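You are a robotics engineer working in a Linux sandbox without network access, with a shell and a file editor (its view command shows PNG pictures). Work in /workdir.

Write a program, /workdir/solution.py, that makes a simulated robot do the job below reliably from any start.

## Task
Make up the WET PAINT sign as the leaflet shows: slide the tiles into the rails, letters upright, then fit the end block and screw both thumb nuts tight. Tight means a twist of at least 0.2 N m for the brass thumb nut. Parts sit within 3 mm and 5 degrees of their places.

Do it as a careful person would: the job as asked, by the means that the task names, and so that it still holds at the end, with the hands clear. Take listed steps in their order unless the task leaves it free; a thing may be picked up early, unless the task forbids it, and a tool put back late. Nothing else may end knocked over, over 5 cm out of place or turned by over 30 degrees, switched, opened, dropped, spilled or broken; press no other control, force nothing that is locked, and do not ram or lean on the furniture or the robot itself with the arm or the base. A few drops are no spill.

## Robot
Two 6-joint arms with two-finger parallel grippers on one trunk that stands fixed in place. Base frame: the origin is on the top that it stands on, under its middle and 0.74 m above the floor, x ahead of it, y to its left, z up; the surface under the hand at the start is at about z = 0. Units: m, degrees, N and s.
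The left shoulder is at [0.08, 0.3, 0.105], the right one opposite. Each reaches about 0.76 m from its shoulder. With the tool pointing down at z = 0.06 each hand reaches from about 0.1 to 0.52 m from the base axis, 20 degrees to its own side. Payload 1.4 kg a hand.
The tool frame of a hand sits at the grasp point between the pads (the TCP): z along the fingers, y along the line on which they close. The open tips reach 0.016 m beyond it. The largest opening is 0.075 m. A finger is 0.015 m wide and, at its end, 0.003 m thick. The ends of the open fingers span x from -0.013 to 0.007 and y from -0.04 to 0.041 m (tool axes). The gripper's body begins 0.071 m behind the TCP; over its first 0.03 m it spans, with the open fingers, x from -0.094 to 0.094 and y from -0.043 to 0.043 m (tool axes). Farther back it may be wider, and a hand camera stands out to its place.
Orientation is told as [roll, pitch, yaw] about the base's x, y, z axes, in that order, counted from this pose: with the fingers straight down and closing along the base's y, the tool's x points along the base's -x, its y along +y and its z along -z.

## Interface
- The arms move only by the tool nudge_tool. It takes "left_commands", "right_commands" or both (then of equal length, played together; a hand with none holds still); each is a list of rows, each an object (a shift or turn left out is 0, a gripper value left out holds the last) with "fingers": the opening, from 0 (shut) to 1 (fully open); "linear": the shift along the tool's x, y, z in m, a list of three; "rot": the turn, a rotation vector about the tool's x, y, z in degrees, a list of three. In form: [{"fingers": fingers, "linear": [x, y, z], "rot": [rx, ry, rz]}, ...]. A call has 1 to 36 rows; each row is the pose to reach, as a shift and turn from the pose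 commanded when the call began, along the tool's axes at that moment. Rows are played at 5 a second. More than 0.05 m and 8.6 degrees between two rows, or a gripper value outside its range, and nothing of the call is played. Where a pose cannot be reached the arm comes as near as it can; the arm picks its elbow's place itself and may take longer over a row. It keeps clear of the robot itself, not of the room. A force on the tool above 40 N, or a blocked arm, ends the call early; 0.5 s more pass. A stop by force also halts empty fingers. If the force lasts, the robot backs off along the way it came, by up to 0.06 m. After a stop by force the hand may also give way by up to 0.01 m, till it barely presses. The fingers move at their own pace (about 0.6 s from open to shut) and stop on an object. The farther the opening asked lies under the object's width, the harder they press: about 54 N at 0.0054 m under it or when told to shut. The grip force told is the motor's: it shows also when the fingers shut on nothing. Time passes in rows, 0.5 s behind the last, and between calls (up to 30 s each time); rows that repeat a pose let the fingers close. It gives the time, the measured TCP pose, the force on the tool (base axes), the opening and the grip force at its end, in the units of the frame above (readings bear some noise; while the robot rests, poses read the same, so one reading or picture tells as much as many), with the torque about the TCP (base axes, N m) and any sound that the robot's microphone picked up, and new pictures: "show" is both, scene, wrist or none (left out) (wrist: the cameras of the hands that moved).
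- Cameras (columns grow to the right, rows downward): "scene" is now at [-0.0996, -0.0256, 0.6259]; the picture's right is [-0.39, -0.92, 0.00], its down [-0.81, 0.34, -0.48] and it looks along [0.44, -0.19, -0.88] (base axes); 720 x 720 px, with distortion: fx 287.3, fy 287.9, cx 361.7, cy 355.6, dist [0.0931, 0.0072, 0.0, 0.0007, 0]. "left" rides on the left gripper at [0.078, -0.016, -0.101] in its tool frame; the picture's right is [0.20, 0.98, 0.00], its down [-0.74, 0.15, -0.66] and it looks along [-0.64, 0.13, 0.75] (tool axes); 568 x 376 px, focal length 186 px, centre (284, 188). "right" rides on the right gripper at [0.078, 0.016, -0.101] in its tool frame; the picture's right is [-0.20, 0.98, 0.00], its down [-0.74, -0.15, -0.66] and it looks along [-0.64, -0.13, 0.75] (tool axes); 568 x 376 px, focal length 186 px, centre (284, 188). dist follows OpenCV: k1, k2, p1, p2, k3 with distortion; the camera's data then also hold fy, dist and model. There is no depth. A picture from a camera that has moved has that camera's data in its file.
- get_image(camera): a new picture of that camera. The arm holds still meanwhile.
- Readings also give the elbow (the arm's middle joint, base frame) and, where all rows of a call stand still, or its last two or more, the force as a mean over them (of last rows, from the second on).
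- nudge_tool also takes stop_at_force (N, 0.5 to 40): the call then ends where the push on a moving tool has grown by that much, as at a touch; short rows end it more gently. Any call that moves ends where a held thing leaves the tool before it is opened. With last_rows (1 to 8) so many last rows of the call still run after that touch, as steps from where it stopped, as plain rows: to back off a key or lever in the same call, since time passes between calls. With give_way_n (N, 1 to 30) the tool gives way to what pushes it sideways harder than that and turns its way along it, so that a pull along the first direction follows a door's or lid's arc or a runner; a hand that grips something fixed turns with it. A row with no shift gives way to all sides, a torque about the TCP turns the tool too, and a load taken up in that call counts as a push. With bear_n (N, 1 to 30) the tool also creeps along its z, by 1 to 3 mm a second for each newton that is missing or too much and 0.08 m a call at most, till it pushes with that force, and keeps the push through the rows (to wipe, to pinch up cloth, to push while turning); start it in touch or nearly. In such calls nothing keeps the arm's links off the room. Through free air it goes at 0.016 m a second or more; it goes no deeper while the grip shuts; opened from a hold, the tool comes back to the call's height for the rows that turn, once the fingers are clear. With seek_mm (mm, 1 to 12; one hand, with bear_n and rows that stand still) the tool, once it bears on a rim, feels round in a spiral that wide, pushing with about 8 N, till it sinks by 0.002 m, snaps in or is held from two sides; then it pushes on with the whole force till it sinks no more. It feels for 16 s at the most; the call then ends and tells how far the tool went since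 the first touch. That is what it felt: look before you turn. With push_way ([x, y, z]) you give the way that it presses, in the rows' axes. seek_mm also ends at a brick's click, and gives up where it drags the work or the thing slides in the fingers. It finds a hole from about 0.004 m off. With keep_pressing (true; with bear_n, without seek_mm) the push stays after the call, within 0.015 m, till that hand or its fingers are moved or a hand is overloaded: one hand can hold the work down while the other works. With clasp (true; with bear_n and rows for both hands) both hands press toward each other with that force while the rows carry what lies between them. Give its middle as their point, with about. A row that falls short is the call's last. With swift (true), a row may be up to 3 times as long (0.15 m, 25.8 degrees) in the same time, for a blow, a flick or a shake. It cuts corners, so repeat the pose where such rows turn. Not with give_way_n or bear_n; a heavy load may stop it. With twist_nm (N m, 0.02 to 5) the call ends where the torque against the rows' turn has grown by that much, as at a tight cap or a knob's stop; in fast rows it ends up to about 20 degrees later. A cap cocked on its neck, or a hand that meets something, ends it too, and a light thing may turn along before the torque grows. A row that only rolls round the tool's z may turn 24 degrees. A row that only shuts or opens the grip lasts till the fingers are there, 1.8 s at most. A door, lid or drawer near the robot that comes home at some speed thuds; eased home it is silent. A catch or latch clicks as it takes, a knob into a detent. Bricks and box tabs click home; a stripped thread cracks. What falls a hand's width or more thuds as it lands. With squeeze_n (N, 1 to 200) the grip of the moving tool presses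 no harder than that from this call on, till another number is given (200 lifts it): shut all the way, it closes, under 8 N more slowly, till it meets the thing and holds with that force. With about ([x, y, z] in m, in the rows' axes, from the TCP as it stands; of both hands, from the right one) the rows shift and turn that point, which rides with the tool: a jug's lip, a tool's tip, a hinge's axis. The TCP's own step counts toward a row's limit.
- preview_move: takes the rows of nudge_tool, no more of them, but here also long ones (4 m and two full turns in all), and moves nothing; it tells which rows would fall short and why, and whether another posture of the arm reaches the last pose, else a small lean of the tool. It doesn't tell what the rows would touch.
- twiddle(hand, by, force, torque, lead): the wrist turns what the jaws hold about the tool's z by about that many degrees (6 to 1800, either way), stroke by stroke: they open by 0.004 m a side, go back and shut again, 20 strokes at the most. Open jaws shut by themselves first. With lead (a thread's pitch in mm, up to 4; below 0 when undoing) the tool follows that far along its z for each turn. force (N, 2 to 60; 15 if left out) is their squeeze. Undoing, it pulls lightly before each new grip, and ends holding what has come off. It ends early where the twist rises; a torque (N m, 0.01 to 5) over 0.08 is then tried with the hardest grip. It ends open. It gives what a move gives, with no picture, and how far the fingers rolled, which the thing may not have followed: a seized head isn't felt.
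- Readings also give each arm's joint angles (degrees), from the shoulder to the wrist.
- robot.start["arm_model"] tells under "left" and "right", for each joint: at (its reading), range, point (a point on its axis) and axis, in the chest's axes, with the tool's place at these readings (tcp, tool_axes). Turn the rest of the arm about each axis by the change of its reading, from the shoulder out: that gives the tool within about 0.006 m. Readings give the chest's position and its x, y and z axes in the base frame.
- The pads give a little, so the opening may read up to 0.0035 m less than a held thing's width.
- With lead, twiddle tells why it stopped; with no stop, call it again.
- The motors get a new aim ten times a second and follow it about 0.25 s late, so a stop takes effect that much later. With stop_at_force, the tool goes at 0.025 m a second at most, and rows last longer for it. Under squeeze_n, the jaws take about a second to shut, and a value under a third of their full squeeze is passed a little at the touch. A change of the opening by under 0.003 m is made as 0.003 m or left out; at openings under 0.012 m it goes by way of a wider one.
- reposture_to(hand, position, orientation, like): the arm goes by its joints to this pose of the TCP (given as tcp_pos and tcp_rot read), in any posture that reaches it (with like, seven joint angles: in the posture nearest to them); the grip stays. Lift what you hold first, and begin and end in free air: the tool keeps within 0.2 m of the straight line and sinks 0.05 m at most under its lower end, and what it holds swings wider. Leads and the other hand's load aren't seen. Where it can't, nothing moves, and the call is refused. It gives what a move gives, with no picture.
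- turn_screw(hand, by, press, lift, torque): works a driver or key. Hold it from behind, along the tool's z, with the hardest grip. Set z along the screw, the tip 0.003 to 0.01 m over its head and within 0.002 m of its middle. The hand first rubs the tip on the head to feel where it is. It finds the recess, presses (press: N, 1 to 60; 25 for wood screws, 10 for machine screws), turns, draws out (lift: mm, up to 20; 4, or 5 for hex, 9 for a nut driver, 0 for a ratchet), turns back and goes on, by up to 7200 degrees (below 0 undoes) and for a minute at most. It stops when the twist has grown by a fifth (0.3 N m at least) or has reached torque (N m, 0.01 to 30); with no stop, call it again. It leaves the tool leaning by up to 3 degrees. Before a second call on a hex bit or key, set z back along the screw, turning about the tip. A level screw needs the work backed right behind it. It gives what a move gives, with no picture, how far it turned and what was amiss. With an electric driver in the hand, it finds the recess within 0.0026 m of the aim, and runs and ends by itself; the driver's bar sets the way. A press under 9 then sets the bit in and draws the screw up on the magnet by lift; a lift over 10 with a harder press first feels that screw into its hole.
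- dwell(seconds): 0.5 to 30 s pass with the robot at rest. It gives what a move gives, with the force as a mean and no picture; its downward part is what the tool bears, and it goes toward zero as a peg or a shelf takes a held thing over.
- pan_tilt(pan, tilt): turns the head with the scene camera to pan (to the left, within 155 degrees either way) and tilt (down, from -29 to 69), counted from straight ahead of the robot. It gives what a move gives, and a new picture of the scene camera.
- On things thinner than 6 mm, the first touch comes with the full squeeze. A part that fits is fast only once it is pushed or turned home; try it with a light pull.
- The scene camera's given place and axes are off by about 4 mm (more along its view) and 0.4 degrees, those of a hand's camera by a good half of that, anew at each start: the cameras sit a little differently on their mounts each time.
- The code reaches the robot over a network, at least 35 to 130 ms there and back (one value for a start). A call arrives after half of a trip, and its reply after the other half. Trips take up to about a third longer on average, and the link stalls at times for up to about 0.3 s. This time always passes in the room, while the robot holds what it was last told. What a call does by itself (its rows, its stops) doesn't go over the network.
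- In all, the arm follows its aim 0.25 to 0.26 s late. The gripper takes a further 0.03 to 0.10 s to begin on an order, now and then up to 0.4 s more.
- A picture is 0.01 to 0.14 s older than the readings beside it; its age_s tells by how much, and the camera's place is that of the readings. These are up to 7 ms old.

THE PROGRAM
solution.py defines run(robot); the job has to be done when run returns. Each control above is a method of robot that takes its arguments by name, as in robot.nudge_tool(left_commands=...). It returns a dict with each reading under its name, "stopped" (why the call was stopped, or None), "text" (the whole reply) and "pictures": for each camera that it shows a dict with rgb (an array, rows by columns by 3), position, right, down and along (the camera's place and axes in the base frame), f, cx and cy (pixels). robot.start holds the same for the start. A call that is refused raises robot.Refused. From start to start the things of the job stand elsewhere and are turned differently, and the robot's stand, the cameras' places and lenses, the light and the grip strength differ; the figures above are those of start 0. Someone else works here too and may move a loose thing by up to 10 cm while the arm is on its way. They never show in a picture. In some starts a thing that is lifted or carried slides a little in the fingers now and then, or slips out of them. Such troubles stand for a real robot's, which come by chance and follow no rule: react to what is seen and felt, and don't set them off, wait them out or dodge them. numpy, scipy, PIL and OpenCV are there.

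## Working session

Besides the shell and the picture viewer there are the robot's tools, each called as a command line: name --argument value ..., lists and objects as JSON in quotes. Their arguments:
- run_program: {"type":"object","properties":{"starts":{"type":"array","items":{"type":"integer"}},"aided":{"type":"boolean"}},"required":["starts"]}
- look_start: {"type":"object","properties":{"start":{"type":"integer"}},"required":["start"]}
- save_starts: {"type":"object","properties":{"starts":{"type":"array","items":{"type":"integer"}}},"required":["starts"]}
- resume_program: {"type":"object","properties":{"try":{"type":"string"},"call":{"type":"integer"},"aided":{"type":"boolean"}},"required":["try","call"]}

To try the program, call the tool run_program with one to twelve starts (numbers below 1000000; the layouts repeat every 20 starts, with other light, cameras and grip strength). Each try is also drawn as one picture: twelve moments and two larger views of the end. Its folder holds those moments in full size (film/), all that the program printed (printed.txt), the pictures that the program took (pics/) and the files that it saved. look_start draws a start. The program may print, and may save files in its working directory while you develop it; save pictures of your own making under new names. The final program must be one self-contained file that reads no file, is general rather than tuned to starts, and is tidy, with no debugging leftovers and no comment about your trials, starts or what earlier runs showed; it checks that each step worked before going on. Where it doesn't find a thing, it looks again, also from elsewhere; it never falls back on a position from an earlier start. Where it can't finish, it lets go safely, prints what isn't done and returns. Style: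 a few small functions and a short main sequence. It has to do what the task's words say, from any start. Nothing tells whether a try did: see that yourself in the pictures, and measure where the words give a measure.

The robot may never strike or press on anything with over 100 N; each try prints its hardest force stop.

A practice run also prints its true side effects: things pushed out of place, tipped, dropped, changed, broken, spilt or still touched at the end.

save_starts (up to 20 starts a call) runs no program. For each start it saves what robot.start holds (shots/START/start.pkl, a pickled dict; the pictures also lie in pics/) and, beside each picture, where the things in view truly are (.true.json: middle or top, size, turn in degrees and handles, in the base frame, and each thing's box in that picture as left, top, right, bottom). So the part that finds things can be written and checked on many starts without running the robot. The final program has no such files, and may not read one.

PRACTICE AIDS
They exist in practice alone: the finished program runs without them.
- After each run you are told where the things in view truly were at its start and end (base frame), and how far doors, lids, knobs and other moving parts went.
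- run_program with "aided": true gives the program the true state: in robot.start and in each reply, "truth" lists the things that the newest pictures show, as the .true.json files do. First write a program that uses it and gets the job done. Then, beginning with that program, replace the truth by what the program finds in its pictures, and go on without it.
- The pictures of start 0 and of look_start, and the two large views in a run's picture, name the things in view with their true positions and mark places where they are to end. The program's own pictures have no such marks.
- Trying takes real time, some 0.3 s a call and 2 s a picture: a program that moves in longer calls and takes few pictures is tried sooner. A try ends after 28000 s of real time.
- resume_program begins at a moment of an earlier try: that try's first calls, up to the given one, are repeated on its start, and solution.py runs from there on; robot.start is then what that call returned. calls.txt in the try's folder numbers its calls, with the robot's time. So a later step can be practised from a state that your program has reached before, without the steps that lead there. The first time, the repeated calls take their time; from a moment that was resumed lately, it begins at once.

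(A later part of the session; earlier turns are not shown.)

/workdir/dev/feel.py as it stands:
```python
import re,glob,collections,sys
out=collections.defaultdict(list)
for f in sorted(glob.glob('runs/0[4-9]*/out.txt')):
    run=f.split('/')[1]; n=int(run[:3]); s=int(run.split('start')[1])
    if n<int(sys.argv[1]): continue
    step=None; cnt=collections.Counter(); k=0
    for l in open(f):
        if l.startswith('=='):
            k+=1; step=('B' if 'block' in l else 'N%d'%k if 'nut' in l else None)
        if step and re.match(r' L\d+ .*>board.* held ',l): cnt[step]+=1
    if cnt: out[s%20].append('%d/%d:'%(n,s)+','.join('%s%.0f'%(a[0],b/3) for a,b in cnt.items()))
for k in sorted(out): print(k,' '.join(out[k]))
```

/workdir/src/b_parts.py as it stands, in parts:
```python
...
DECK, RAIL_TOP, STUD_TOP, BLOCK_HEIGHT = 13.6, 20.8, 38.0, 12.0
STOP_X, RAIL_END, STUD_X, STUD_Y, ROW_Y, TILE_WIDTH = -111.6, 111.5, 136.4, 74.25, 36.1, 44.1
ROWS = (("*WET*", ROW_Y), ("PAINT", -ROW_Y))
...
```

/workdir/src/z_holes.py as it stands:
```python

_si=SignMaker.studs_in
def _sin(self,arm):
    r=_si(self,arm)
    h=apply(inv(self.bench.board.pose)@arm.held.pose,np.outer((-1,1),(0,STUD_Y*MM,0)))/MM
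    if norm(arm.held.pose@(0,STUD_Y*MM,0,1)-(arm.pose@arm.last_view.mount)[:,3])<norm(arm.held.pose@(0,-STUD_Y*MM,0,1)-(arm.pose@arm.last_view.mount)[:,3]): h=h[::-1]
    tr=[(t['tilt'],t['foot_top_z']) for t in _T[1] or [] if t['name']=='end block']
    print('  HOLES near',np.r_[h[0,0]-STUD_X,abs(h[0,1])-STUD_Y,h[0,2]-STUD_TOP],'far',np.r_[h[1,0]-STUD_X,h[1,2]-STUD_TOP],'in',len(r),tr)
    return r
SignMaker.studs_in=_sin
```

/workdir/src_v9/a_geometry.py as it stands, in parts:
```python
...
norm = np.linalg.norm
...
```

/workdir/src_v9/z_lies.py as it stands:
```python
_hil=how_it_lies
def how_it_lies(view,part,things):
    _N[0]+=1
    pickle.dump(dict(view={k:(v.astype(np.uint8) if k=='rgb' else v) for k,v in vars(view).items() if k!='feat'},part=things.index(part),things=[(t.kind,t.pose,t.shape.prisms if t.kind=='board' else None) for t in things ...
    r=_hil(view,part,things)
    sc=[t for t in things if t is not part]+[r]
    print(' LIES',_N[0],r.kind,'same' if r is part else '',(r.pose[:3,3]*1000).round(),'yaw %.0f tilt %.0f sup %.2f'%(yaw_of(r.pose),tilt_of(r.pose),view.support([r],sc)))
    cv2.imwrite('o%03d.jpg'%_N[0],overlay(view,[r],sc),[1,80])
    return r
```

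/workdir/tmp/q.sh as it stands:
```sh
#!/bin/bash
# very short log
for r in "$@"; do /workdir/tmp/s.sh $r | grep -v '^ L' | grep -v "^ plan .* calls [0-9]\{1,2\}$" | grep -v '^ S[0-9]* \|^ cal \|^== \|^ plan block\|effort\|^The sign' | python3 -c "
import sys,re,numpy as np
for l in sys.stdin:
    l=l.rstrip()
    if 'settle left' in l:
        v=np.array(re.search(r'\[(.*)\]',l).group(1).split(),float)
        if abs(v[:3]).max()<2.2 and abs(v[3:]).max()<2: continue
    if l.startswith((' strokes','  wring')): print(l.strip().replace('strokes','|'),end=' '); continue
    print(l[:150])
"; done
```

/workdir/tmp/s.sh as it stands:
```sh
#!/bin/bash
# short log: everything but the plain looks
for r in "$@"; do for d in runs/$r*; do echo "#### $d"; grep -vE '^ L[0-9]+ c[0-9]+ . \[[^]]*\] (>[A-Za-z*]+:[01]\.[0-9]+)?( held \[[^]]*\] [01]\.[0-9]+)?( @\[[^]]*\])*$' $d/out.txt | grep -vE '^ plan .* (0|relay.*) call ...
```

run_program --starts '[720,722,725,729,731,732,733,735,736,739]'

```text
start 720: the program ran to its end; ended at 1529 s after 775 calls; force stops 0; side effects: none; picture: runs/071_start720/film.png
truly, at the start (base frame, m): railed sign board middle [0.305, -0.224, 0.019], turned 41.0 degrees; diamond tile middle [0.434, 0.081, 0.011], turned -88.0 degrees; letter w tile middle [0.465, -0.526, 0.011], turned -97.0 degrees; letter e tile middle [0.345, 0.169, 0.011], turned -88.0 degrees; letter t tile middle [0.262, 0.076, 0.011], turned -88.0 degrees; diamond tile middle [0.371, -0.59, 0.011], turned -97.0 degrees; letter p tile middle [0.259, 0.166, 0.011], turned -88.0 degrees; letter a tile middle [0.457, -0.6, 0.011], turned -97.0 degrees; letter i tile middle [0.431, 0.171, 0.011], turned -88.0 degrees; letter n tile middle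 [0.348, 0.079, 0.011], turned -88.0 degrees; letter t tile middle [0.38, -0.516, 0.011], turned -97.0 degrees; end block middle [0.392, -0.67, 0.01], turned -97.0 degrees; brass thumb nut middle [0.106, -0.461, 0.007], turned -152.0 degrees; brass thumb nut middle [0.257, -0.564, 0.011], turned -47.0 degrees; tile tray middle [0.346, 0.124, 0.007], turned -88.0 degrees; end block tray middle [0.371, -0.593, 0.007], turned -97.0 degrees
truly, at the end (base frame, m): railed sign board middle [0.306, -0.223, 0.019], turned 41.0 degrees; diamond tile middle [0.215, -0.254, 0.021], turned 41.0 degrees; letter w tile middle [0.248, -0.225, 0.021], turned 41.0 degrees; letter e tile middle [0.282, -0.197, 0.021], turned 41.0 degrees; letter t tile middle [0.315, -0.168, 0.021], turned 41.0 degrees; diamond tile middle [0.348, -0.139, 0.021], turned 41.0 degrees; letter p tile middle [0.262, -0.308, 0.021], turned 41.0 degrees; letter a tile middle [0.295, -0.28, 0.021], turned 41.0 degrees; letter i tile middle [0.328, -0.251, 0.021], turned 41.0 degrees; letter n tile middle [0.362, -0.223, 0.021], turned 41.0 degrees; letter t tile middle [0.395, -0.194, 0.021], turned 41.0 degrees; end block middle [0.409, -0.134, 0.02], turned -139.0 degrees; brass thumb nut middle [0.457, -0.19, 0.033], turned 36.0 degrees; brass thumb nut middle [0.361, -0.078, 0.033], turned -67.0 degrees; end block tray middle [0.371, -0.593, 0.007], turned -97.0 degrees; orange t-shirt middle [0.297, -0.84, 0.035], its own corners (two of the hem, then the upper outer ends) [[0.216, -0.835, 0.002], [0.292, -0.817, 0.001], [0.313, -0.938, 0.001], [0.236, -0.767, 0.003]], the middle of its top edge [0.389, -0.893, 0.002], 17% lying open

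start 722: the program ran to its end; ended at 1753 s after 988 calls; force stops 0; side effects: none; picture: runs/071_start722/film.png
truly, at the start (base frame, m): railed sign board middle [0.362, -0.144, 0.019], turned -104.0 degrees; diamond tile middle [0.45, 0.154, 0.011], turned -95.0 degrees; letter w tile middle [0.396, -0.449, 0.011], turned -76.0 degrees; letter e tile middle [0.371, 0.251, 0.011], turned -95.0 degrees; letter t tile middle [0.278, 0.169, 0.011], turned -95.0 degrees; diamond tile middle [0.331, -0.543, 0.011], turned -76.0 degrees; letter p tile middle [0.286, 0.258, 0.011], turned -95.0 degrees; letter a tile middle [0.414, -0.521, 0.011], turned -76.0 degrees; letter i tile middle [0.457, 0.244, 0.011], turned -95.0 degrees; letter n tile middle [0.364, 0.162, 0.011], turned -95.0 degrees; letter t tile middle [0.312, -0.47, 0.011], turned -76.0 degrees; end block middle [0.379, -0.61, 0.01], turned -76.0 degrees; brass thumb nut middle [0.27, -0.362, 0.007], turned -42.0 degrees; brass thumb nut middle [0.144, -0.313, 0.007], turned -163.0 degrees; tile tray middle [0.368, 0.206, 0.007], turned -95.0 degrees; end block tray middle [0.332, -0.546, 0.007], turned -76.0 degrees
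truly, at the end (base frame, m): railed sign board middle [0.363, -0.144, 0.019], turned -103.0 degrees; diamond tile middle [0.379, -0.237, 0.021], turned -103.0 degrees; letter w tile middle [0.409, -0.109, 0.021], turned -103.0 degrees; letter e tile middle [0.399, -0.152, 0.021], turned -103.0 degrees; letter t tile middle [0.309, -0.221, 0.021], turned -103.0 degrees; diamond tile middle [0.419, -0.066, 0.021], turned -103.0 degrees; letter p tile middle [0.349, -0.049, 0.021], turned -103.0 degrees; letter a tile middle [0.338, -0.092, 0.021], turned -103.0 degrees; letter i tile middle [0.328, -0.135, 0.021], turned -103.0 degrees; letter n tile middle [0.318, -0.178, 0.021], turned -103.0 degrees; letter t tile middle [0.389, -0.195, 0.021], turned -103.0 degrees; end block middle [0.332, -0.278, 0.02], turned -103.0 degrees; brass thumb nut middle [0.404, -0.294, 0.033], turned 3.0 degrees; brass thumb nut middle [0.26, -0.26, 0.033], turned -121.0 degrees; end block tray middle [0.332, -0.546, 0.007], turned -76.0 degrees; orange t-shirt middle [0.297, -0.79, 0.035], its own corners (two of the hem, then the upper outer ends) [[0.216, -0.785, 0.002], [0.292, -0.767, 0.001], [0.313, -0.888, 0.001], [0.236, -0.717, 0.003]], the middle of its top edge [0.389, -0.843, 0.002], 17% lying open

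start 725: the program ran to its end; ended at 1545 s after 831 calls; force stops 0; side effects: none; picture: runs/071_start725/film.png
truly, at the start (base frame, m): railed sign board middle [0.32, -0.156, 0.019], turned -94.0 degrees; diamond tile middle [0.423, 0.16, 0.011], turned -88.0 degrees; letter w tile middle [0.469, -0.461, 0.011], turned -87.0 degrees; letter e tile middle [0.334, 0.247, 0.011], turned -88.0 degrees; letter t tile middle [0.251, 0.153, 0.011], turned -88.0 degrees; diamond tile middle [0.387, -0.54, 0.011], turned -87.0 degrees; letter p tile middle [0.248, 0.243, 0.011], turned -88.0 degrees; letter a tile middle [0.473, -0.535, 0.011], turned -87.0 degrees; letter i tile middle [0.419, 0.25, 0.011], turned -88.0 degrees; letter n tile middle [0.337, 0.157, 0.011], turned -88.0 degrees; letter t tile middle [0.383, -0.465, 0.011], turned -87.0 degrees; end block middle [0.42, -0.615, 0.01], turned -87.0 degrees; brass thumb nut middle [0.302, -0.492, 0.011], turned 51.0 degrees; brass thumb nut middle [0.307, -0.357, 0.007], turned -93.0 degrees; tile tray middle [0.335, 0.202, 0.007], turned -88.0 degrees; end block tray middle [0.387, -0.543, 0.007], turned -87.0 degrees
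truly, at the end (base frame, m): railed sign board middle [0.322, -0.156, 0.019], turned -93.0 degrees; diamond tile middle [0.354, -0.245, 0.021], turned -93.0 degrees; letter w tile middle [0.361, -0.114, 0.021], turned -93.0 degrees; letter e tile middle [0.358, -0.157, 0.021], turned -93.0 degrees; letter t tile middle [0.282, -0.241, 0.021], turned -93.0 degrees; diamond tile middle [0.363, -0.07, 0.021], turned -93.0 degrees; letter p tile middle [0.291, -0.066, 0.021], turned -93.0 degrees; letter a tile middle [0.289, -0.11, 0.021], turned -93.0 degrees; letter i tile middle [0.286, -0.154, 0.021], turned -93.0 degrees; letter n tile middle [0.284, -0.198, 0.021], turned -93.0 degrees; letter t tile middle [0.356, -0.201, 0.021], turned -93.0 degrees; end block middle [0.314, -0.293, 0.02], turned -93.0 degrees; brass thumb nut middle [0.241, -0.289, 0.033], turned 133.0 degrees; brass thumb nut middle [0.389, -0.297, 0.033], turned -35.0 degrees; orange t-shirt middle [0.297, -0.79, 0.035], its own corners (two of the hem, then the upper outer ends) [[0.216, -0.785, 0.002], [0.292, -0.767, 0.001], [0.313, -0.888, 0.001], [0.236, -0.717, 0.003]], the middle of its top edge [0.389, -0.843, 0.002], 17% lying open; end block tray middle [0.387, -0.543, 0.007], turned -87.0 degrees

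start 729: the program ran to its end; ended at 1900 s after 950 calls; force stops 0; side effects: none; picture: runs/071_start729/film.png
truly, at the start (base frame, m): railed sign board middle [0.279, 0.121, 0.019], turned -5.0 degrees; diamond tile middle [0.437, 0.405, 0.011], turned -81.0 degrees; letter w tile middle [0.465, -0.187, 0.011], turned -85.0 degrees; letter e tile middle [0.338, 0.481, 0.011], turned -81.0 degrees; letter t tile middle [0.267, 0.379, 0.011], turned -81.0 degrees; diamond tile middle [0.386, -0.269, 0.011], turned -85.0 degrees; letter p tile middle [0.253, 0.467, 0.011], turned -81.0 degrees; letter a tile middle [0.471, -0.262, 0.011], turned -85.0 degrees; letter i tile middle [0.423, 0.494, 0.011], turned -81.0 degrees; letter n tile middle [0.352, 0.392, 0.011], turned -81.0 degrees; letter t tile middle [0.38, -0.194, 0.011], turned -85.0 degrees; end block middle [0.421, -0.343, 0.01], turned -85.0 degrees; brass thumb nut middle [0.267, -0.191, 0.011], turned -125.0 degrees; brass thumb nut middle [0.12, -0.132, 0.007], turned -35.0 degrees; end block tray middle [0.386, -0.272, 0.007], turned -85.0 degrees; tile tray middle [0.345, 0.436, 0.007], turned -81.0 degrees
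truly, at the end (base frame, m): railed sign board middle [0.28, 0.121, 0.019], turned -5.0 degrees; diamond tile middle [0.195, 0.164, 0.021], turned -5.0 degrees; letter w tile middle [0.239, 0.161, 0.021], turned -5.0 degrees; letter e tile middle [0.282, 0.157, 0.021], turned -5.0 degrees; letter t tile middle [0.364, 0.077, 0.021], turned -5.0 degrees; diamond tile middle [0.37, 0.149, 0.021], turned -5.0 degrees; letter p tile middle [0.188, 0.093, 0.021], turned -5.0 degrees; letter a tile middle [0.232, 0.089, 0.021], turned -5.0 degrees; letter i tile middle [0.276, 0.085, 0.021], turned -5.0 degrees; letter n tile middle [0.32, 0.081, 0.021], turned -5.0 degrees; letter t tile middle [0.326, 0.153, 0.021], turned -5.0 degrees; end block middle [0.416, 0.11, 0.02], turned -5.0 degrees; brass thumb nut middle [0.423, 0.183, 0.033], turned 20.0 degrees; brass thumb nut middle [0.41, 0.035, 0.033], turned -9.0 degrees; orange t-shirt middle [0.297, -0.54, 0.035], its own corners (two of the hem, then the upper outer ends) [[0.216, -0.535, 0.002], [0.292, -0.517, 0.001], [0.313, -0.638, 0.001], [0.236, -0.467, 0.003]], the middle of its top edge [0.389, -0.593, 0.002], 17% lying open; tile tray middle [0.345, 0.436, 0.007], turned -81.0 degrees

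start 731: the program ran to its end; ended at 1567 s after 839 calls; force stops 0; side effects: none; picture: runs/071_start731/film.png
truly, at the start (base frame, m): railed sign board middle [0.304, -0.133, 0.019], turned -105.0 degrees; diamond tile middle [0.443, 0.147, 0.011], turned -94.0 degrees; letter w tile middle [0.414, -0.374, 0.011], turned -84.0 degrees; letter e tile middle [0.363, 0.243, 0.011], turned -94.0 degrees; letter t tile middle [0.272, 0.159, 0.011], turned -94.0 degrees; diamond tile middle [0.337, -0.459, 0.011], turned -84.0 degrees; letter p tile middle [0.278, 0.249, 0.011], turned -94.0 degrees; letter a tile middle [0.422, -0.449, 0.011], turned -84.0 degrees; letter i tile middle [0.449, 0.237, 0.011], turned -94.0 degrees; letter n tile middle [0.358, 0.153, 0.011], turned -94.0 degrees; letter t tile middle [0.329, -0.384, 0.011], turned -84.0 degrees; end block middle [0.376, -0.532, 0.01], turned -84.0 degrees; brass thumb nut middle [0.234, -0.379, 0.011], turned 81.0 degrees; tile tray middle [0.361, 0.198, 0.007], turned -94.0 degrees; end block tray middle [0.337, -0.462, 0.007], turned -84.0 degrees; wet paint sign leaflet middle [0.631, -0.107, 0.133], turned -90.0 degrees
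truly, at the end (base frame, m): railed sign board middle [0.305, -0.135, 0.019], turned -105.0 degrees; diamond tile middle [0.318, -0.228, 0.021], turned -105.0 degrees; letter w tile middle [0.352, -0.1, 0.021], turned -105.0 degrees; letter e tile middle [0.34, -0.143, 0.021], turned -105.0 degrees; letter t tile middle [0.249, -0.21, 0.021], turned -105.0 degrees; diamond tile middle [0.363, -0.058, 0.021], turned -105.0 degrees; letter p tile middle [0.293, -0.039, 0.021], turned -105.0 degrees; letter a tile middle [0.282, -0.082, 0.021], turned -105.0 degrees; letter i tile middle [0.271, -0.125, 0.021], turned -105.0 degrees; letter n tile middle [0.26, -0.167, 0.021], turned -105.0 degrees; letter t tile middle [0.329, -0.185, 0.021], turned -105.0 degrees; end block middle [0.272, -0.267, 0.02], turned -105.0 degrees; brass thumb nut middle [0.342, -0.285, 0.033], turned 123.0 degrees; brass thumb nut middle [0.199, -0.248, 0.033], turned -3.0 degrees; orange t-shirt middle [0.297, -0.74, 0.035], its own corners (two of the hem, then the upper outer ends) [[0.216, -0.735, 0.002], [0.292, -0.717, 0.001], [0.313, -0.838, 0.001], [0.236, -0.667, 0.003]], the middle of its top edge [0.389, -0.793, 0.002], 17% lying open; end block tray middle [0.337, -0.462, 0.007], turned -84.0 degrees

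start 732: the program ran to its end; ended at 1541 s after 807 calls; force stops 0; side effects: none; picture: runs/071_start732/film.png
truly, at the start (base frame, m): railed sign board middle [0.357, -0.235, 0.019], turned -114.0 degrees; diamond tile middle [0.447, 0.086, 0.011], turned -96.0 degrees; letter w tile middle [0.442, -0.481, 0.011], turned -91.0 degrees; letter e tile middle [0.371, 0.185, 0.011], turned -96.0 degrees; letter t tile middle [0.276, 0.105, 0.011], turned -96.0 degrees; diamond tile middle [0.355, -0.555, 0.011], turned -91.0 degrees; letter p tile middle [0.286, 0.195, 0.011], turned -96.0 degrees; letter a tile middle [0.441, -0.556, 0.011], turned -91.0 degrees; letter i tile middle [0.457, 0.175, 0.011], turned -96.0 degrees; letter n tile middle [0.361, 0.096, 0.011], turned -96.0 degrees; letter t tile middle [0.356, -0.48, 0.011], turned -91.0 degrees; end block middle [0.384, -0.632, 0.01], turned -91.0 degrees; brass thumb nut middle [0.289, -0.488, 0.011], turned 160.0 degrees; brass thumb nut middle [0.107, -0.448, 0.007], turned 60.0 degrees; end block tray middle [0.355, -0.558, 0.007], turned -91.0 degrees; tile tray middle [0.366, 0.14, 0.007], turned -96.0 degrees
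truly, at the end (base frame, m): railed sign board middle [0.358, -0.236, 0.019], turned -114.0 degrees; diamond tile middle [0.356, -0.331, 0.021], turned -114.0 degrees; letter w tile middle [0.41, -0.21, 0.021], turned -114.0 degrees; letter e tile middle [0.392, -0.25, 0.021], turned -114.0 degrees; letter t tile middle [0.29, -0.302, 0.021], turned -114.0 degrees; diamond tile middle [0.427, -0.169, 0.021], turned -114.0 degrees; letter p tile middle [0.361, -0.14, 0.021], turned -114.0 degrees; letter a tile middle [0.343, -0.181, 0.021], turned -114.0 degrees; letter i tile middle [0.325, -0.221, 0.021], turned -114.0 degrees; letter n tile middle [0.308, -0.261, 0.021], turned -114.0 degrees; letter t tile middle [0.374, -0.29, 0.021], turned -114.0 degrees; end block middle [0.303, -0.361, 0.02], turned -113.0 degrees; brass thumb nut middle [0.371, -0.391, 0.033], turned -162.0 degrees; brass thumb nut middle [0.236, -0.332, 0.033], turned 81.0 degrees; end block tray middle [0.355, -0.558, 0.007], turned -91.0 degrees; orange t-shirt middle [0.297, -0.84, 0.035], its own corners (two of the hem, then the upper outer ends) [[0.216, -0.835, 0.002], [0.292, -0.817, 0.001], [0.313, -0.938, 0.001], [0.236, -0.767, 0.003]], the middle of its top edge [0.389, -0.893, 0.002], 17% lying open

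start 733: the program ran to its end; ended at 1657 s after 849 calls; force stops 0; side effects: none; picture: runs/071_start733/film.png
truly, at the start (base frame, m): railed sign board middle [0.352, -0.094, 0.019], turned -88.0 degrees; diamond tile middle [0.452, 0.188, 0.011], turned -92.0 degrees; letter w tile middle [0.449, -0.359, 0.011], turned -98.0 degrees; letter e tile middle [0.369, 0.281, 0.011], turned -92.0 degrees; letter t tile middle [0.28, 0.194, 0.011], turned -92.0 degrees; diamond tile middle [0.353, -0.421, 0.011], turned -98.0 degrees; letter p tile middle [0.283, 0.284, 0.011], turned -92.0 degrees; letter a tile middle [0.439, -0.433, 0.011], turned -98.0 degrees; letter i tile middle [0.455, 0.278, 0.011], turned -92.0 degrees; letter n tile middle [0.366, 0.191, 0.011], turned -92.0 degrees; letter t tile middle [0.364, -0.347, 0.011], turned -98.0 degrees; end block middle [0.372, -0.502, 0.01], turned -98.0 degrees; brass thumb nut middle [0.191, -0.237, 0.007], turned 44.0 degrees; brass thumb nut middle [0.264, -0.411, 0.011], turned 82.0 degrees; tile tray middle [0.368, 0.236, 0.007], turned -92.0 degrees; end block tray middle [0.353, -0.424, 0.007], turned -98.0 degrees
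truly, at the end (base frame, m): railed sign board middle [0.352, -0.094, 0.019], turned -88.0 degrees; diamond tile middle [0.391, -0.18, 0.021], turned -88.0 degrees; letter w tile middle [0.387, -0.048, 0.021], turned -88.0 degrees; letter e tile middle [0.388, -0.092, 0.021], turned -88.0 degrees; letter t tile middle [0.319, -0.182, 0.021], turned -88.0 degrees; diamond tile middle [0.385, -0.004, 0.021], turned -88.0 degrees; letter p tile middle [0.313, -0.006, 0.021], turned -88.0 degrees; letter a tile middle [0.315, -0.05, 0.021], turned -88.0 degrees; letter i tile middle [0.316, -0.094, 0.021], turned -88.0 degrees; letter n tile middle [0.318, -0.138, 0.021], turned -88.0 degrees; letter t tile middle [0.39, -0.136, 0.021], turned -88.0 degrees; end block middle [0.357, -0.23, 0.02], turned -87.0 degrees; brass thumb nut middle [0.431, -0.228, 0.033], turned 77.0 degrees; brass thumb nut middle [0.283, -0.233, 0.033], turned 108.0 degrees; orange t-shirt middle [0.297, -0.74, 0.035], its own corners (two of the hem, then the upper outer ends) [[0.216, -0.735, 0.002], [0.292, -0.717, 0.001], [0.313, -0.838, 0.001], [0.236, -0.667, 0.003]], the middle of its top edge [0.389, -0.793, 0.002], 17% lying open; end block tray middle [0.353, -0.424, 0.007], turned -98.0 degrees

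start 735: the program ran to its end; ended at 1610 s after 848 calls; force stops 0; side effects: none; picture: runs/071_start735/film.png
truly, at the start (base frame, m): railed sign board middle [0.361, -0.089, 0.019], turned -93.0 degrees; diamond tile middle [0.398, 0.186, 0.011], turned -101.0 degrees; letter w tile middle [0.472, -0.393, 0.011], turned -85.0 degrees; letter e tile middle [0.331, 0.291, 0.011], turned -101.0 degrees; letter t tile middle [0.229, 0.22, 0.011], turned -101.0 degrees; diamond tile middle [0.393, -0.475, 0.011], turned -85.0 degrees; letter p tile middle [0.247, 0.308, 0.011], turned -101.0 degrees; letter a tile middle [0.479, -0.468, 0.011], turned -85.0 degrees; letter i tile middle [0.416, 0.274, 0.011], turned -101.0 degrees; letter n tile middle [0.313, 0.203, 0.011], turned -101.0 degrees; letter t tile middle [0.386, -0.4, 0.011], turned -85.0 degrees; end block middle [0.429, -0.549, 0.01], turned -85.0 degrees; brass thumb nut middle [0.159, -0.239, 0.007], turned 120.0 degrees; brass thumb nut middle [0.16, -0.378, 0.007], turned 90.0 degrees; tile tray middle [0.322, 0.247, 0.007], turned -101.0 degrees; end block tray middle [0.393, -0.478, 0.007], turned -85.0 degrees
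truly, at the end (base frame, m): railed sign board middle [0.362, -0.088, 0.019], turned -93.0 degrees; diamond tile middle [0.394, -0.178, 0.021], turned -93.0 degrees; letter w tile middle [0.4, -0.046, 0.021], turned -93.0 degrees; letter e tile middle [0.398, -0.09, 0.021], turned -93.0 degrees; letter t tile middle [0.322, -0.174, 0.021], turned -93.0 degrees; diamond tile middle [0.403, -0.002, 0.021], turned -93.0 degrees; letter p tile middle [0.331, 0.002, 0.021], turned -93.0 degrees; letter a tile middle [0.329, -0.042, 0.021], turned -93.0 degrees; letter i tile middle [0.326, -0.086, 0.021], turned -93.0 degrees; letter n tile middle [0.324, -0.13, 0.021], turned -93.0 degrees; letter t tile middle [0.396, -0.134, 0.021], turned -93.0 degrees; end block middle [0.356, -0.225, 0.02], turned -93.0 degrees; brass thumb nut middle [0.429, -0.228, 0.033], turned 164.0 degrees; brass thumb nut middle [0.282, -0.221, 0.033], turned 145.0 degrees; orange t-shirt middle [0.297, -0.74, 0.035], its own corners (two of the hem, then the upper outer ends) [[0.216, -0.735, 0.002], [0.292, -0.717, 0.001], [0.313, -0.838, 0.001], [0.236, -0.667, 0.003]], the middle of its top edge [0.389, -0.793, 0.002], 17% lying open; end block tray middle [0.393, -0.478, 0.007], turned -85.0 degrees

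start 736: the program ran to its end; ended at 1914 s after 994 calls; force stops 0; side effects: none; picture: runs/071_start736/film.png
truly, at the start (base frame, m): railed sign board middle [0.254, 0.107, 0.019], turned 6.0 degrees; diamond tile middle [0.395, 0.39, 0.011], turned -98.0 degrees; letter w tile middle [0.408, -0.219, 0.011], turned -91.0 degrees; letter e tile middle [0.322, 0.491, 0.011], turned -98.0 degrees; diamond tile middle [0.321, -0.293, 0.011], turned -91.0 degrees; letter p tile middle [0.236, 0.502, 0.011], turned -98.0 degrees; letter a tile middle [0.407, -0.294, 0.011], turned -91.0 degrees; letter i tile middle [0.407, 0.479, 0.011], turned -98.0 degrees; letter n tile middle [0.31, 0.402, 0.011], turned -98.0 degrees; letter t tile middle [0.322, -0.218, 0.011], turned -91.0 degrees; end block middle [0.35, -0.37, 0.01], turned -91.0 degrees; brass thumb nut middle [0.256, -0.228, 0.011], turned 74.0 degrees; brass thumb nut middle [0.096, -0.106, 0.007], turned -44.0 degrees; end block tray middle [0.321, -0.296, 0.007], turned -91.0 degrees; tile tray middle [0.316, 0.446, 0.007], turned -98.0 degrees; orange t-shirt middle [0.297, -0.54, 0.035], its own corners (two of the hem, then the upper outer ends) [[0.216, -0.535, 0.002], [0.292, -0.517, 0.001], [0.313, -0.638, 0.001], [0.236, -0.467, 0.003]], the middle of its top edge [0.389, -0.593, 0.002], 17% lying open
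truly, at the end (base frame, m): railed sign board middle [0.254, 0.107, 0.019], turned 6.0 degrees; diamond tile middle [0.162, 0.134, 0.021], turned 6.0 degrees; letter w tile middle [0.205, 0.138, 0.021], turned 6.0 degrees; letter e tile middle [0.249, 0.143, 0.021], turned 6.0 degrees; letter t tile middle [0.293, 0.148, 0.021], turned 6.0 degrees; diamond tile middle [0.337, 0.152, 0.021], turned 6.0 degrees; letter p tile middle [0.169, 0.062, 0.021], turned 6.0 degrees; letter a tile middle [0.213, 0.067, 0.021], turned 6.0 degrees; letter i tile middle [0.257, 0.072, 0.021], turned 6.0 degrees; letter n tile middle [0.301, 0.076, 0.021], turned 6.0 degrees; letter t tile middle [0.344, 0.081, 0.021], turned 6.0 degrees; end block middle [0.39, 0.122, 0.02], turned 6.0 degrees; brass thumb nut middle [0.397, 0.049, 0.033], turned 141.0 degrees; brass thumb nut middle [0.381, 0.196, 0.033], turned -134.0 degrees; orange t-shirt middle [0.297, -0.54, 0.035], its own corners (two of the hem, then the upper outer ends) [[0.216, -0.535, 0.002], [0.292, -0.517, 0.001], [0.313, -0.638, 0.001], [0.236, -0.467, 0.003]], the middle of its top edge [0.389, -0.593, 0.002], 17% lying open; tile tray middle [0.316, 0.446, 0.007], turned -98.0 degrees

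start 739: the program ran to its end; ended at 1487 s after 763 calls; force stops 0; side effects: none; picture: runs/071_start739/film.png
truly, at the start (base frame, m): railed sign board middle [0.263, -0.023, 0.019], turned -27.0 degrees; diamond tile middle [0.437, 0.287, 0.011], turned -101.0 degrees; letter w tile middle [0.439, -0.3, 0.011], turned -90.0 degrees; letter e tile middle [0.371, 0.393, 0.011], turned -101.0 degrees; letter t tile middle [0.268, 0.322, 0.011], turned -101.0 degrees; diamond tile middle [0.352, -0.374, 0.011], turned -90.0 degrees; letter p tile middle [0.286, 0.41, 0.011], turned -101.0 degrees; letter a tile middle [0.438, -0.375, 0.011], turned -90.0 degrees; letter i tile middle [0.455, 0.376, 0.011], turned -101.0 degrees; letter n tile middle [0.353, 0.305, 0.011], turned -101.0 degrees; letter t tile middle [0.353, -0.299, 0.011], turned -90.0 degrees; end block middle [0.381, -0.451, 0.01], turned -90.0 degrees; brass thumb nut middle [0.247, -0.224, 0.007], turned 31.0 degrees; brass thumb nut middle [0.247, -0.317, 0.011], turned 1.0 degrees; tile tray middle [0.362, 0.349, 0.007], turned -101.0 degrees; end block tray middle [0.352, -0.377, 0.007], turned -90.0 degrees
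truly, at the end (base frame, m): railed sign board middle [0.262, -0.024, 0.019], turned -27.0 degrees; diamond tile middle [0.356, -0.033, 0.021], turned -27.0 degrees; letter w tile middle [0.239, 0.028, 0.021], turned -27.0 degrees; letter e tile middle [0.278, 0.008, 0.021], turned -27.0 degrees; letter t tile middle [0.323, -0.096, 0.021], turned -27.0 degrees; diamond tile middle [0.2, 0.048, 0.021], turned -27.0 degrees; letter p tile middle [0.166, -0.015, 0.021], turned -27.0 degrees; letter a tile middle [0.205, -0.035, 0.021], turned -27.0 degrees; letter i tile middle [0.244, -0.055, 0.021], turned -27.0 degrees; letter n tile middle [0.284, -0.075, 0.021], turned -27.0 degrees; letter t tile middle [0.317, -0.012, 0.021], turned -27.0 degrees; end block middle [0.383, -0.086, 0.02], turned -27.0 degrees; brass thumb nut middle [0.417, -0.021, 0.033], turned -58.0 degrees; brass thumb nut middle [0.349, -0.152, 0.033], turned 108.0 degrees; orange t-shirt middle [0.297, -0.64, 0.035], its own corners (two of the hem, then the upper outer ends) [[0.216, -0.635, 0.002], [0.292, -0.617, 0.001], [0.313, -0.738, 0.001], [0.236, -0.567, 0.003]], the middle of its top edge [0.389, -0.693, 0.002], 17% lying open; end block tray middle [0.352, -0.377, 0.007], turned -90.0 degrees
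```

```bash
cd /workdir && tmp/q.sh 071 | cut -c1-170; python3 dev/feel.py 71; python3 dev/bias.py 71; python3 dev/t_leaf.py 071; python3 - <<'EOF'
import numpy as np
d=[((.306,-.223),(.457,-.19),(.361,-.078)),((.363,-.144),(.404,-.294),(.26,-.26)),((.322,-.156),(.241,-.289),(.389,-.297)),((.28,.121),(.423,.183),(.41,.035)),((.305,-.135),(.342,-.285),(.199,-.248)),((.358,-.236),(.371,-.391),(.236,-.332)),((.352,-.094),(.431,-.228),(.283,-.233)),((.362,-.088),(.429,-.228),(.282,-.221)),((.254,.107),(.397,.049),(.381,.196)),((.262,-.024),(.417,-.021),(.349,-.152))]
d=np.array(d)*1000
print(np.linalg.norm(d[:,1:].mean(1)-d[:,0],axis=1).mean(), np.linalg.norm(d[:,1]-d[:,2],axis=1).mean()/2)
EOF
```

```text
#### runs/071_start720
   settle left [ 0.6  0.3  2.6 -0.  -0.1  0.1] 5
  HOLES near [-0.3  1.2 -7.6] far [-0.2 -7.9] in 2 []
| right lean 0 [  90. -108.] wring 0.50/0.08 wring 0.46/0.08 | right lean 0 [  75. -123.] wring 0.42/0.07 wring 0.45/0.07 END t=1529 calls 775 real 1176
#### runs/071_start722
tile 4 of PAINT: the N is not where it was
  HOLES near [ 0.   0.5 -6.2] far [ 0.4 -6.6] in 2 []
| right lean 0 [195.  -3.] wring 0.42/0.05 wring 0.43/0.05  plan nut [ 136. -307.    0.] right turn 120 lean 16 op 34 0 calls 129
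| right lean 0 [210.  12.] wring 0.45/0.09 wring 0.51/0.09 END t=1753 calls 988 real 1369
#### runs/071_start725
  HOLES near [ 0.1 -0.1 -3.8] far [ 0.3 -5.3] in 2 []
   settle left [ 0.8 -0.2 -2.9  0.   0.  -0. ] 3
| right lean 0 [195.  -3.]    settle left [ 2.4  0.1  1.4  0.3 -0.4  0.2] 4
wring 0.40/0.06 wring 0.44/0.06 | right lean 0 [180. -18.] wring 0.44/0.07 wring 0.52/0.07 END t=1545 calls 831 real 1264
#### runs/071_start729
   settle left [-0.3 -0.   2.3  0.  -0.2 -0.1] 4
  HOLES near [ 0.8  0.5 -4.9] far [ 1.2 -5. ] in 2 []
| left lean 0 [  75. -123.] wring 0.50/0.08 wring 0.44/0.08 | left lean 0 [  75. -123.] wring 0.51/0.09 wring 0.45/0.09 END t=1900 calls 950 real 1387
#### runs/071_start731
  HOLES near [-0.5  0.2 -6.3] far [-0.1 -6.1] in 2 []
| right lean 0 [210.  12.] wring 0.37/0.07 wring 0.48/0.07 | right lean 8 [225.  27.] wring 0.44/0.08 wring 0.47/0.08 END t=1567 calls 839 real 1306
#### runs/071_start732
  HOLES near [ 0.1  0.3 -5.5] far [-0.8 -5.3] in 2 []
| right lean 0 [195.  -3.] wring 0.48/0.08 wring 0.44/0.08 | right lean 0 [195.  -3.] wring 0.45/0.07 wring 0.48/0.07 END t=1541 calls 807 real 1271
#### runs/071_start733
tile 4 of *WET*: the T is not where it was
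  HOLES near [-0.1 -0.3 -5. ] far [-0.8 -5.7] in 2 []
| right lean 0 [195.  -3.] wring 0.50/0.07 wring 0.37/0.07    settle left [-1.8 -0.8 -4.6  0.   0.5 -0.2] 5
| right lean 0 [195.  -3.] wring 0.35/0.09 wring 0.44/0.09 END t=1657 calls 849 real 1369
#### runs/071_start735
   settle left [ 0.4  2.2 -0.   0.6 -0.4  0. ] 2
  HOLES near [ 0.3 -0.4 -5.4] far [ 0.2 -5.5] in 2 []
| right lean 0 [195.  -3.] wring 0.40/0.06 wring 0.40/0.06 | right lean 0 [210.  12.] wring 0.60/0.08 wring 0.42/0.08 END t=1610 calls 848 real 1325
#### runs/071_start736
  HOLES near [-0.3  0.5 -4.9] far [-0.  -5.2] in 2 []
| left lean 0 [  75. -123.] wring 0.47/0.08 wring 0.35/0.08 a thumb nut: the nut is not where it was
| left lean 0 [  60. -138.]    settle left [-0.8  0.1 -2.2 -0.   0.3  0.1] 4
wring 0.38/0.09 wring 0.50/0.09 END t=1914 calls 994 real 1386
#### runs/071_start739
  HOLES near [-0.1 -0.4 -6.3] far [-0.1 -5.9] in 2 []
| right lean 8 [165. -33.] wring 0.44/0.08 wring 0.66/0.08 | right lean 0 [150. -48.] wring 0.44/0.07 wring 0.42/0.07 END t=1487 calls 763 real 1195
0 71/720:B1,N1,N1
2 71/722:B1,N1,N1
5 71/725:B1,N1,N1
9 71/729:B1,N1,N1
11 71/731:B1,N1,N1
12 71/732:B1,N1,N1
13 71/733:B1,N1,N1
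15 71/735:B1,N1,N1
16 71/736:B1,N1,N1
19 71/739:B1,N1,N1
nut in 20 median [-0.05 -0.1   0.    0.05  0.1 ] sd [0.51 0.65 1.   0.67 0.42]
nut out 0 median nan sd nan
block down 10 median [0.   0.05] sd [0.27 0.73]
-1 [ 0.05 -0.25 -1.   -0.15 -0.15]
1 [-0.2   0.    1.    0.3   0.15]
071 720:1.00(0,0) 722*:1.00(0,0) 725:1.00(0,0) 729:1.00(0,0) 731:1.00(0,0) 732:1.00(0,0) 733*:1.00(0,0) 735:1.00(0,0) 736*:1.00(0,0) 739:1.00(0,0)
136.49897640304778 73.90067132732214
numpy/_core/fromnumeric.py:3860: RuntimeWarning: Mean of empty slice.
  return _methods._mean(a, axis=axis, dtype=dtype,
numpy/_core/_methods.py:144: RuntimeWarning: invalid value encountered in scalar divide
  ret = ret.dtype.type(ret / rcount)
numpy/_core/_methods.py:222: RuntimeWarning: Degrees of freedom <= 0 for slice
  ret = _var(a, axis=axis, dtype=dtype, out=out, ddof=ddof,
numpy/_core/_methods.py:180: RuntimeWarning: invalid value encountered in divide
  arrmean = um.true_divide(arrmean, div, out=arrmean,
numpy/_core/_methods.py:214: RuntimeWarning: invalid value encountered in scalar divide
  ret = ret.dtype.type(ret / rcount)
```

```bash
cd /workdir && sed -i 's/111.5, 136.4, 74.25/111.5, 136.5, 74.1/' src/b_parts.py && sed -i 's/136.4/136.5/g; s/74.25/74.1/g' dev/bias.py && rm -rf src_v10 && cp -r src src_v10 && ./mk.sh && cp solution.py tmp/final_v10.py && ./mk.sh z_debug.py z_holes.py z_lies.py
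```

```text
1662 solution.py
1793 solution.py
```

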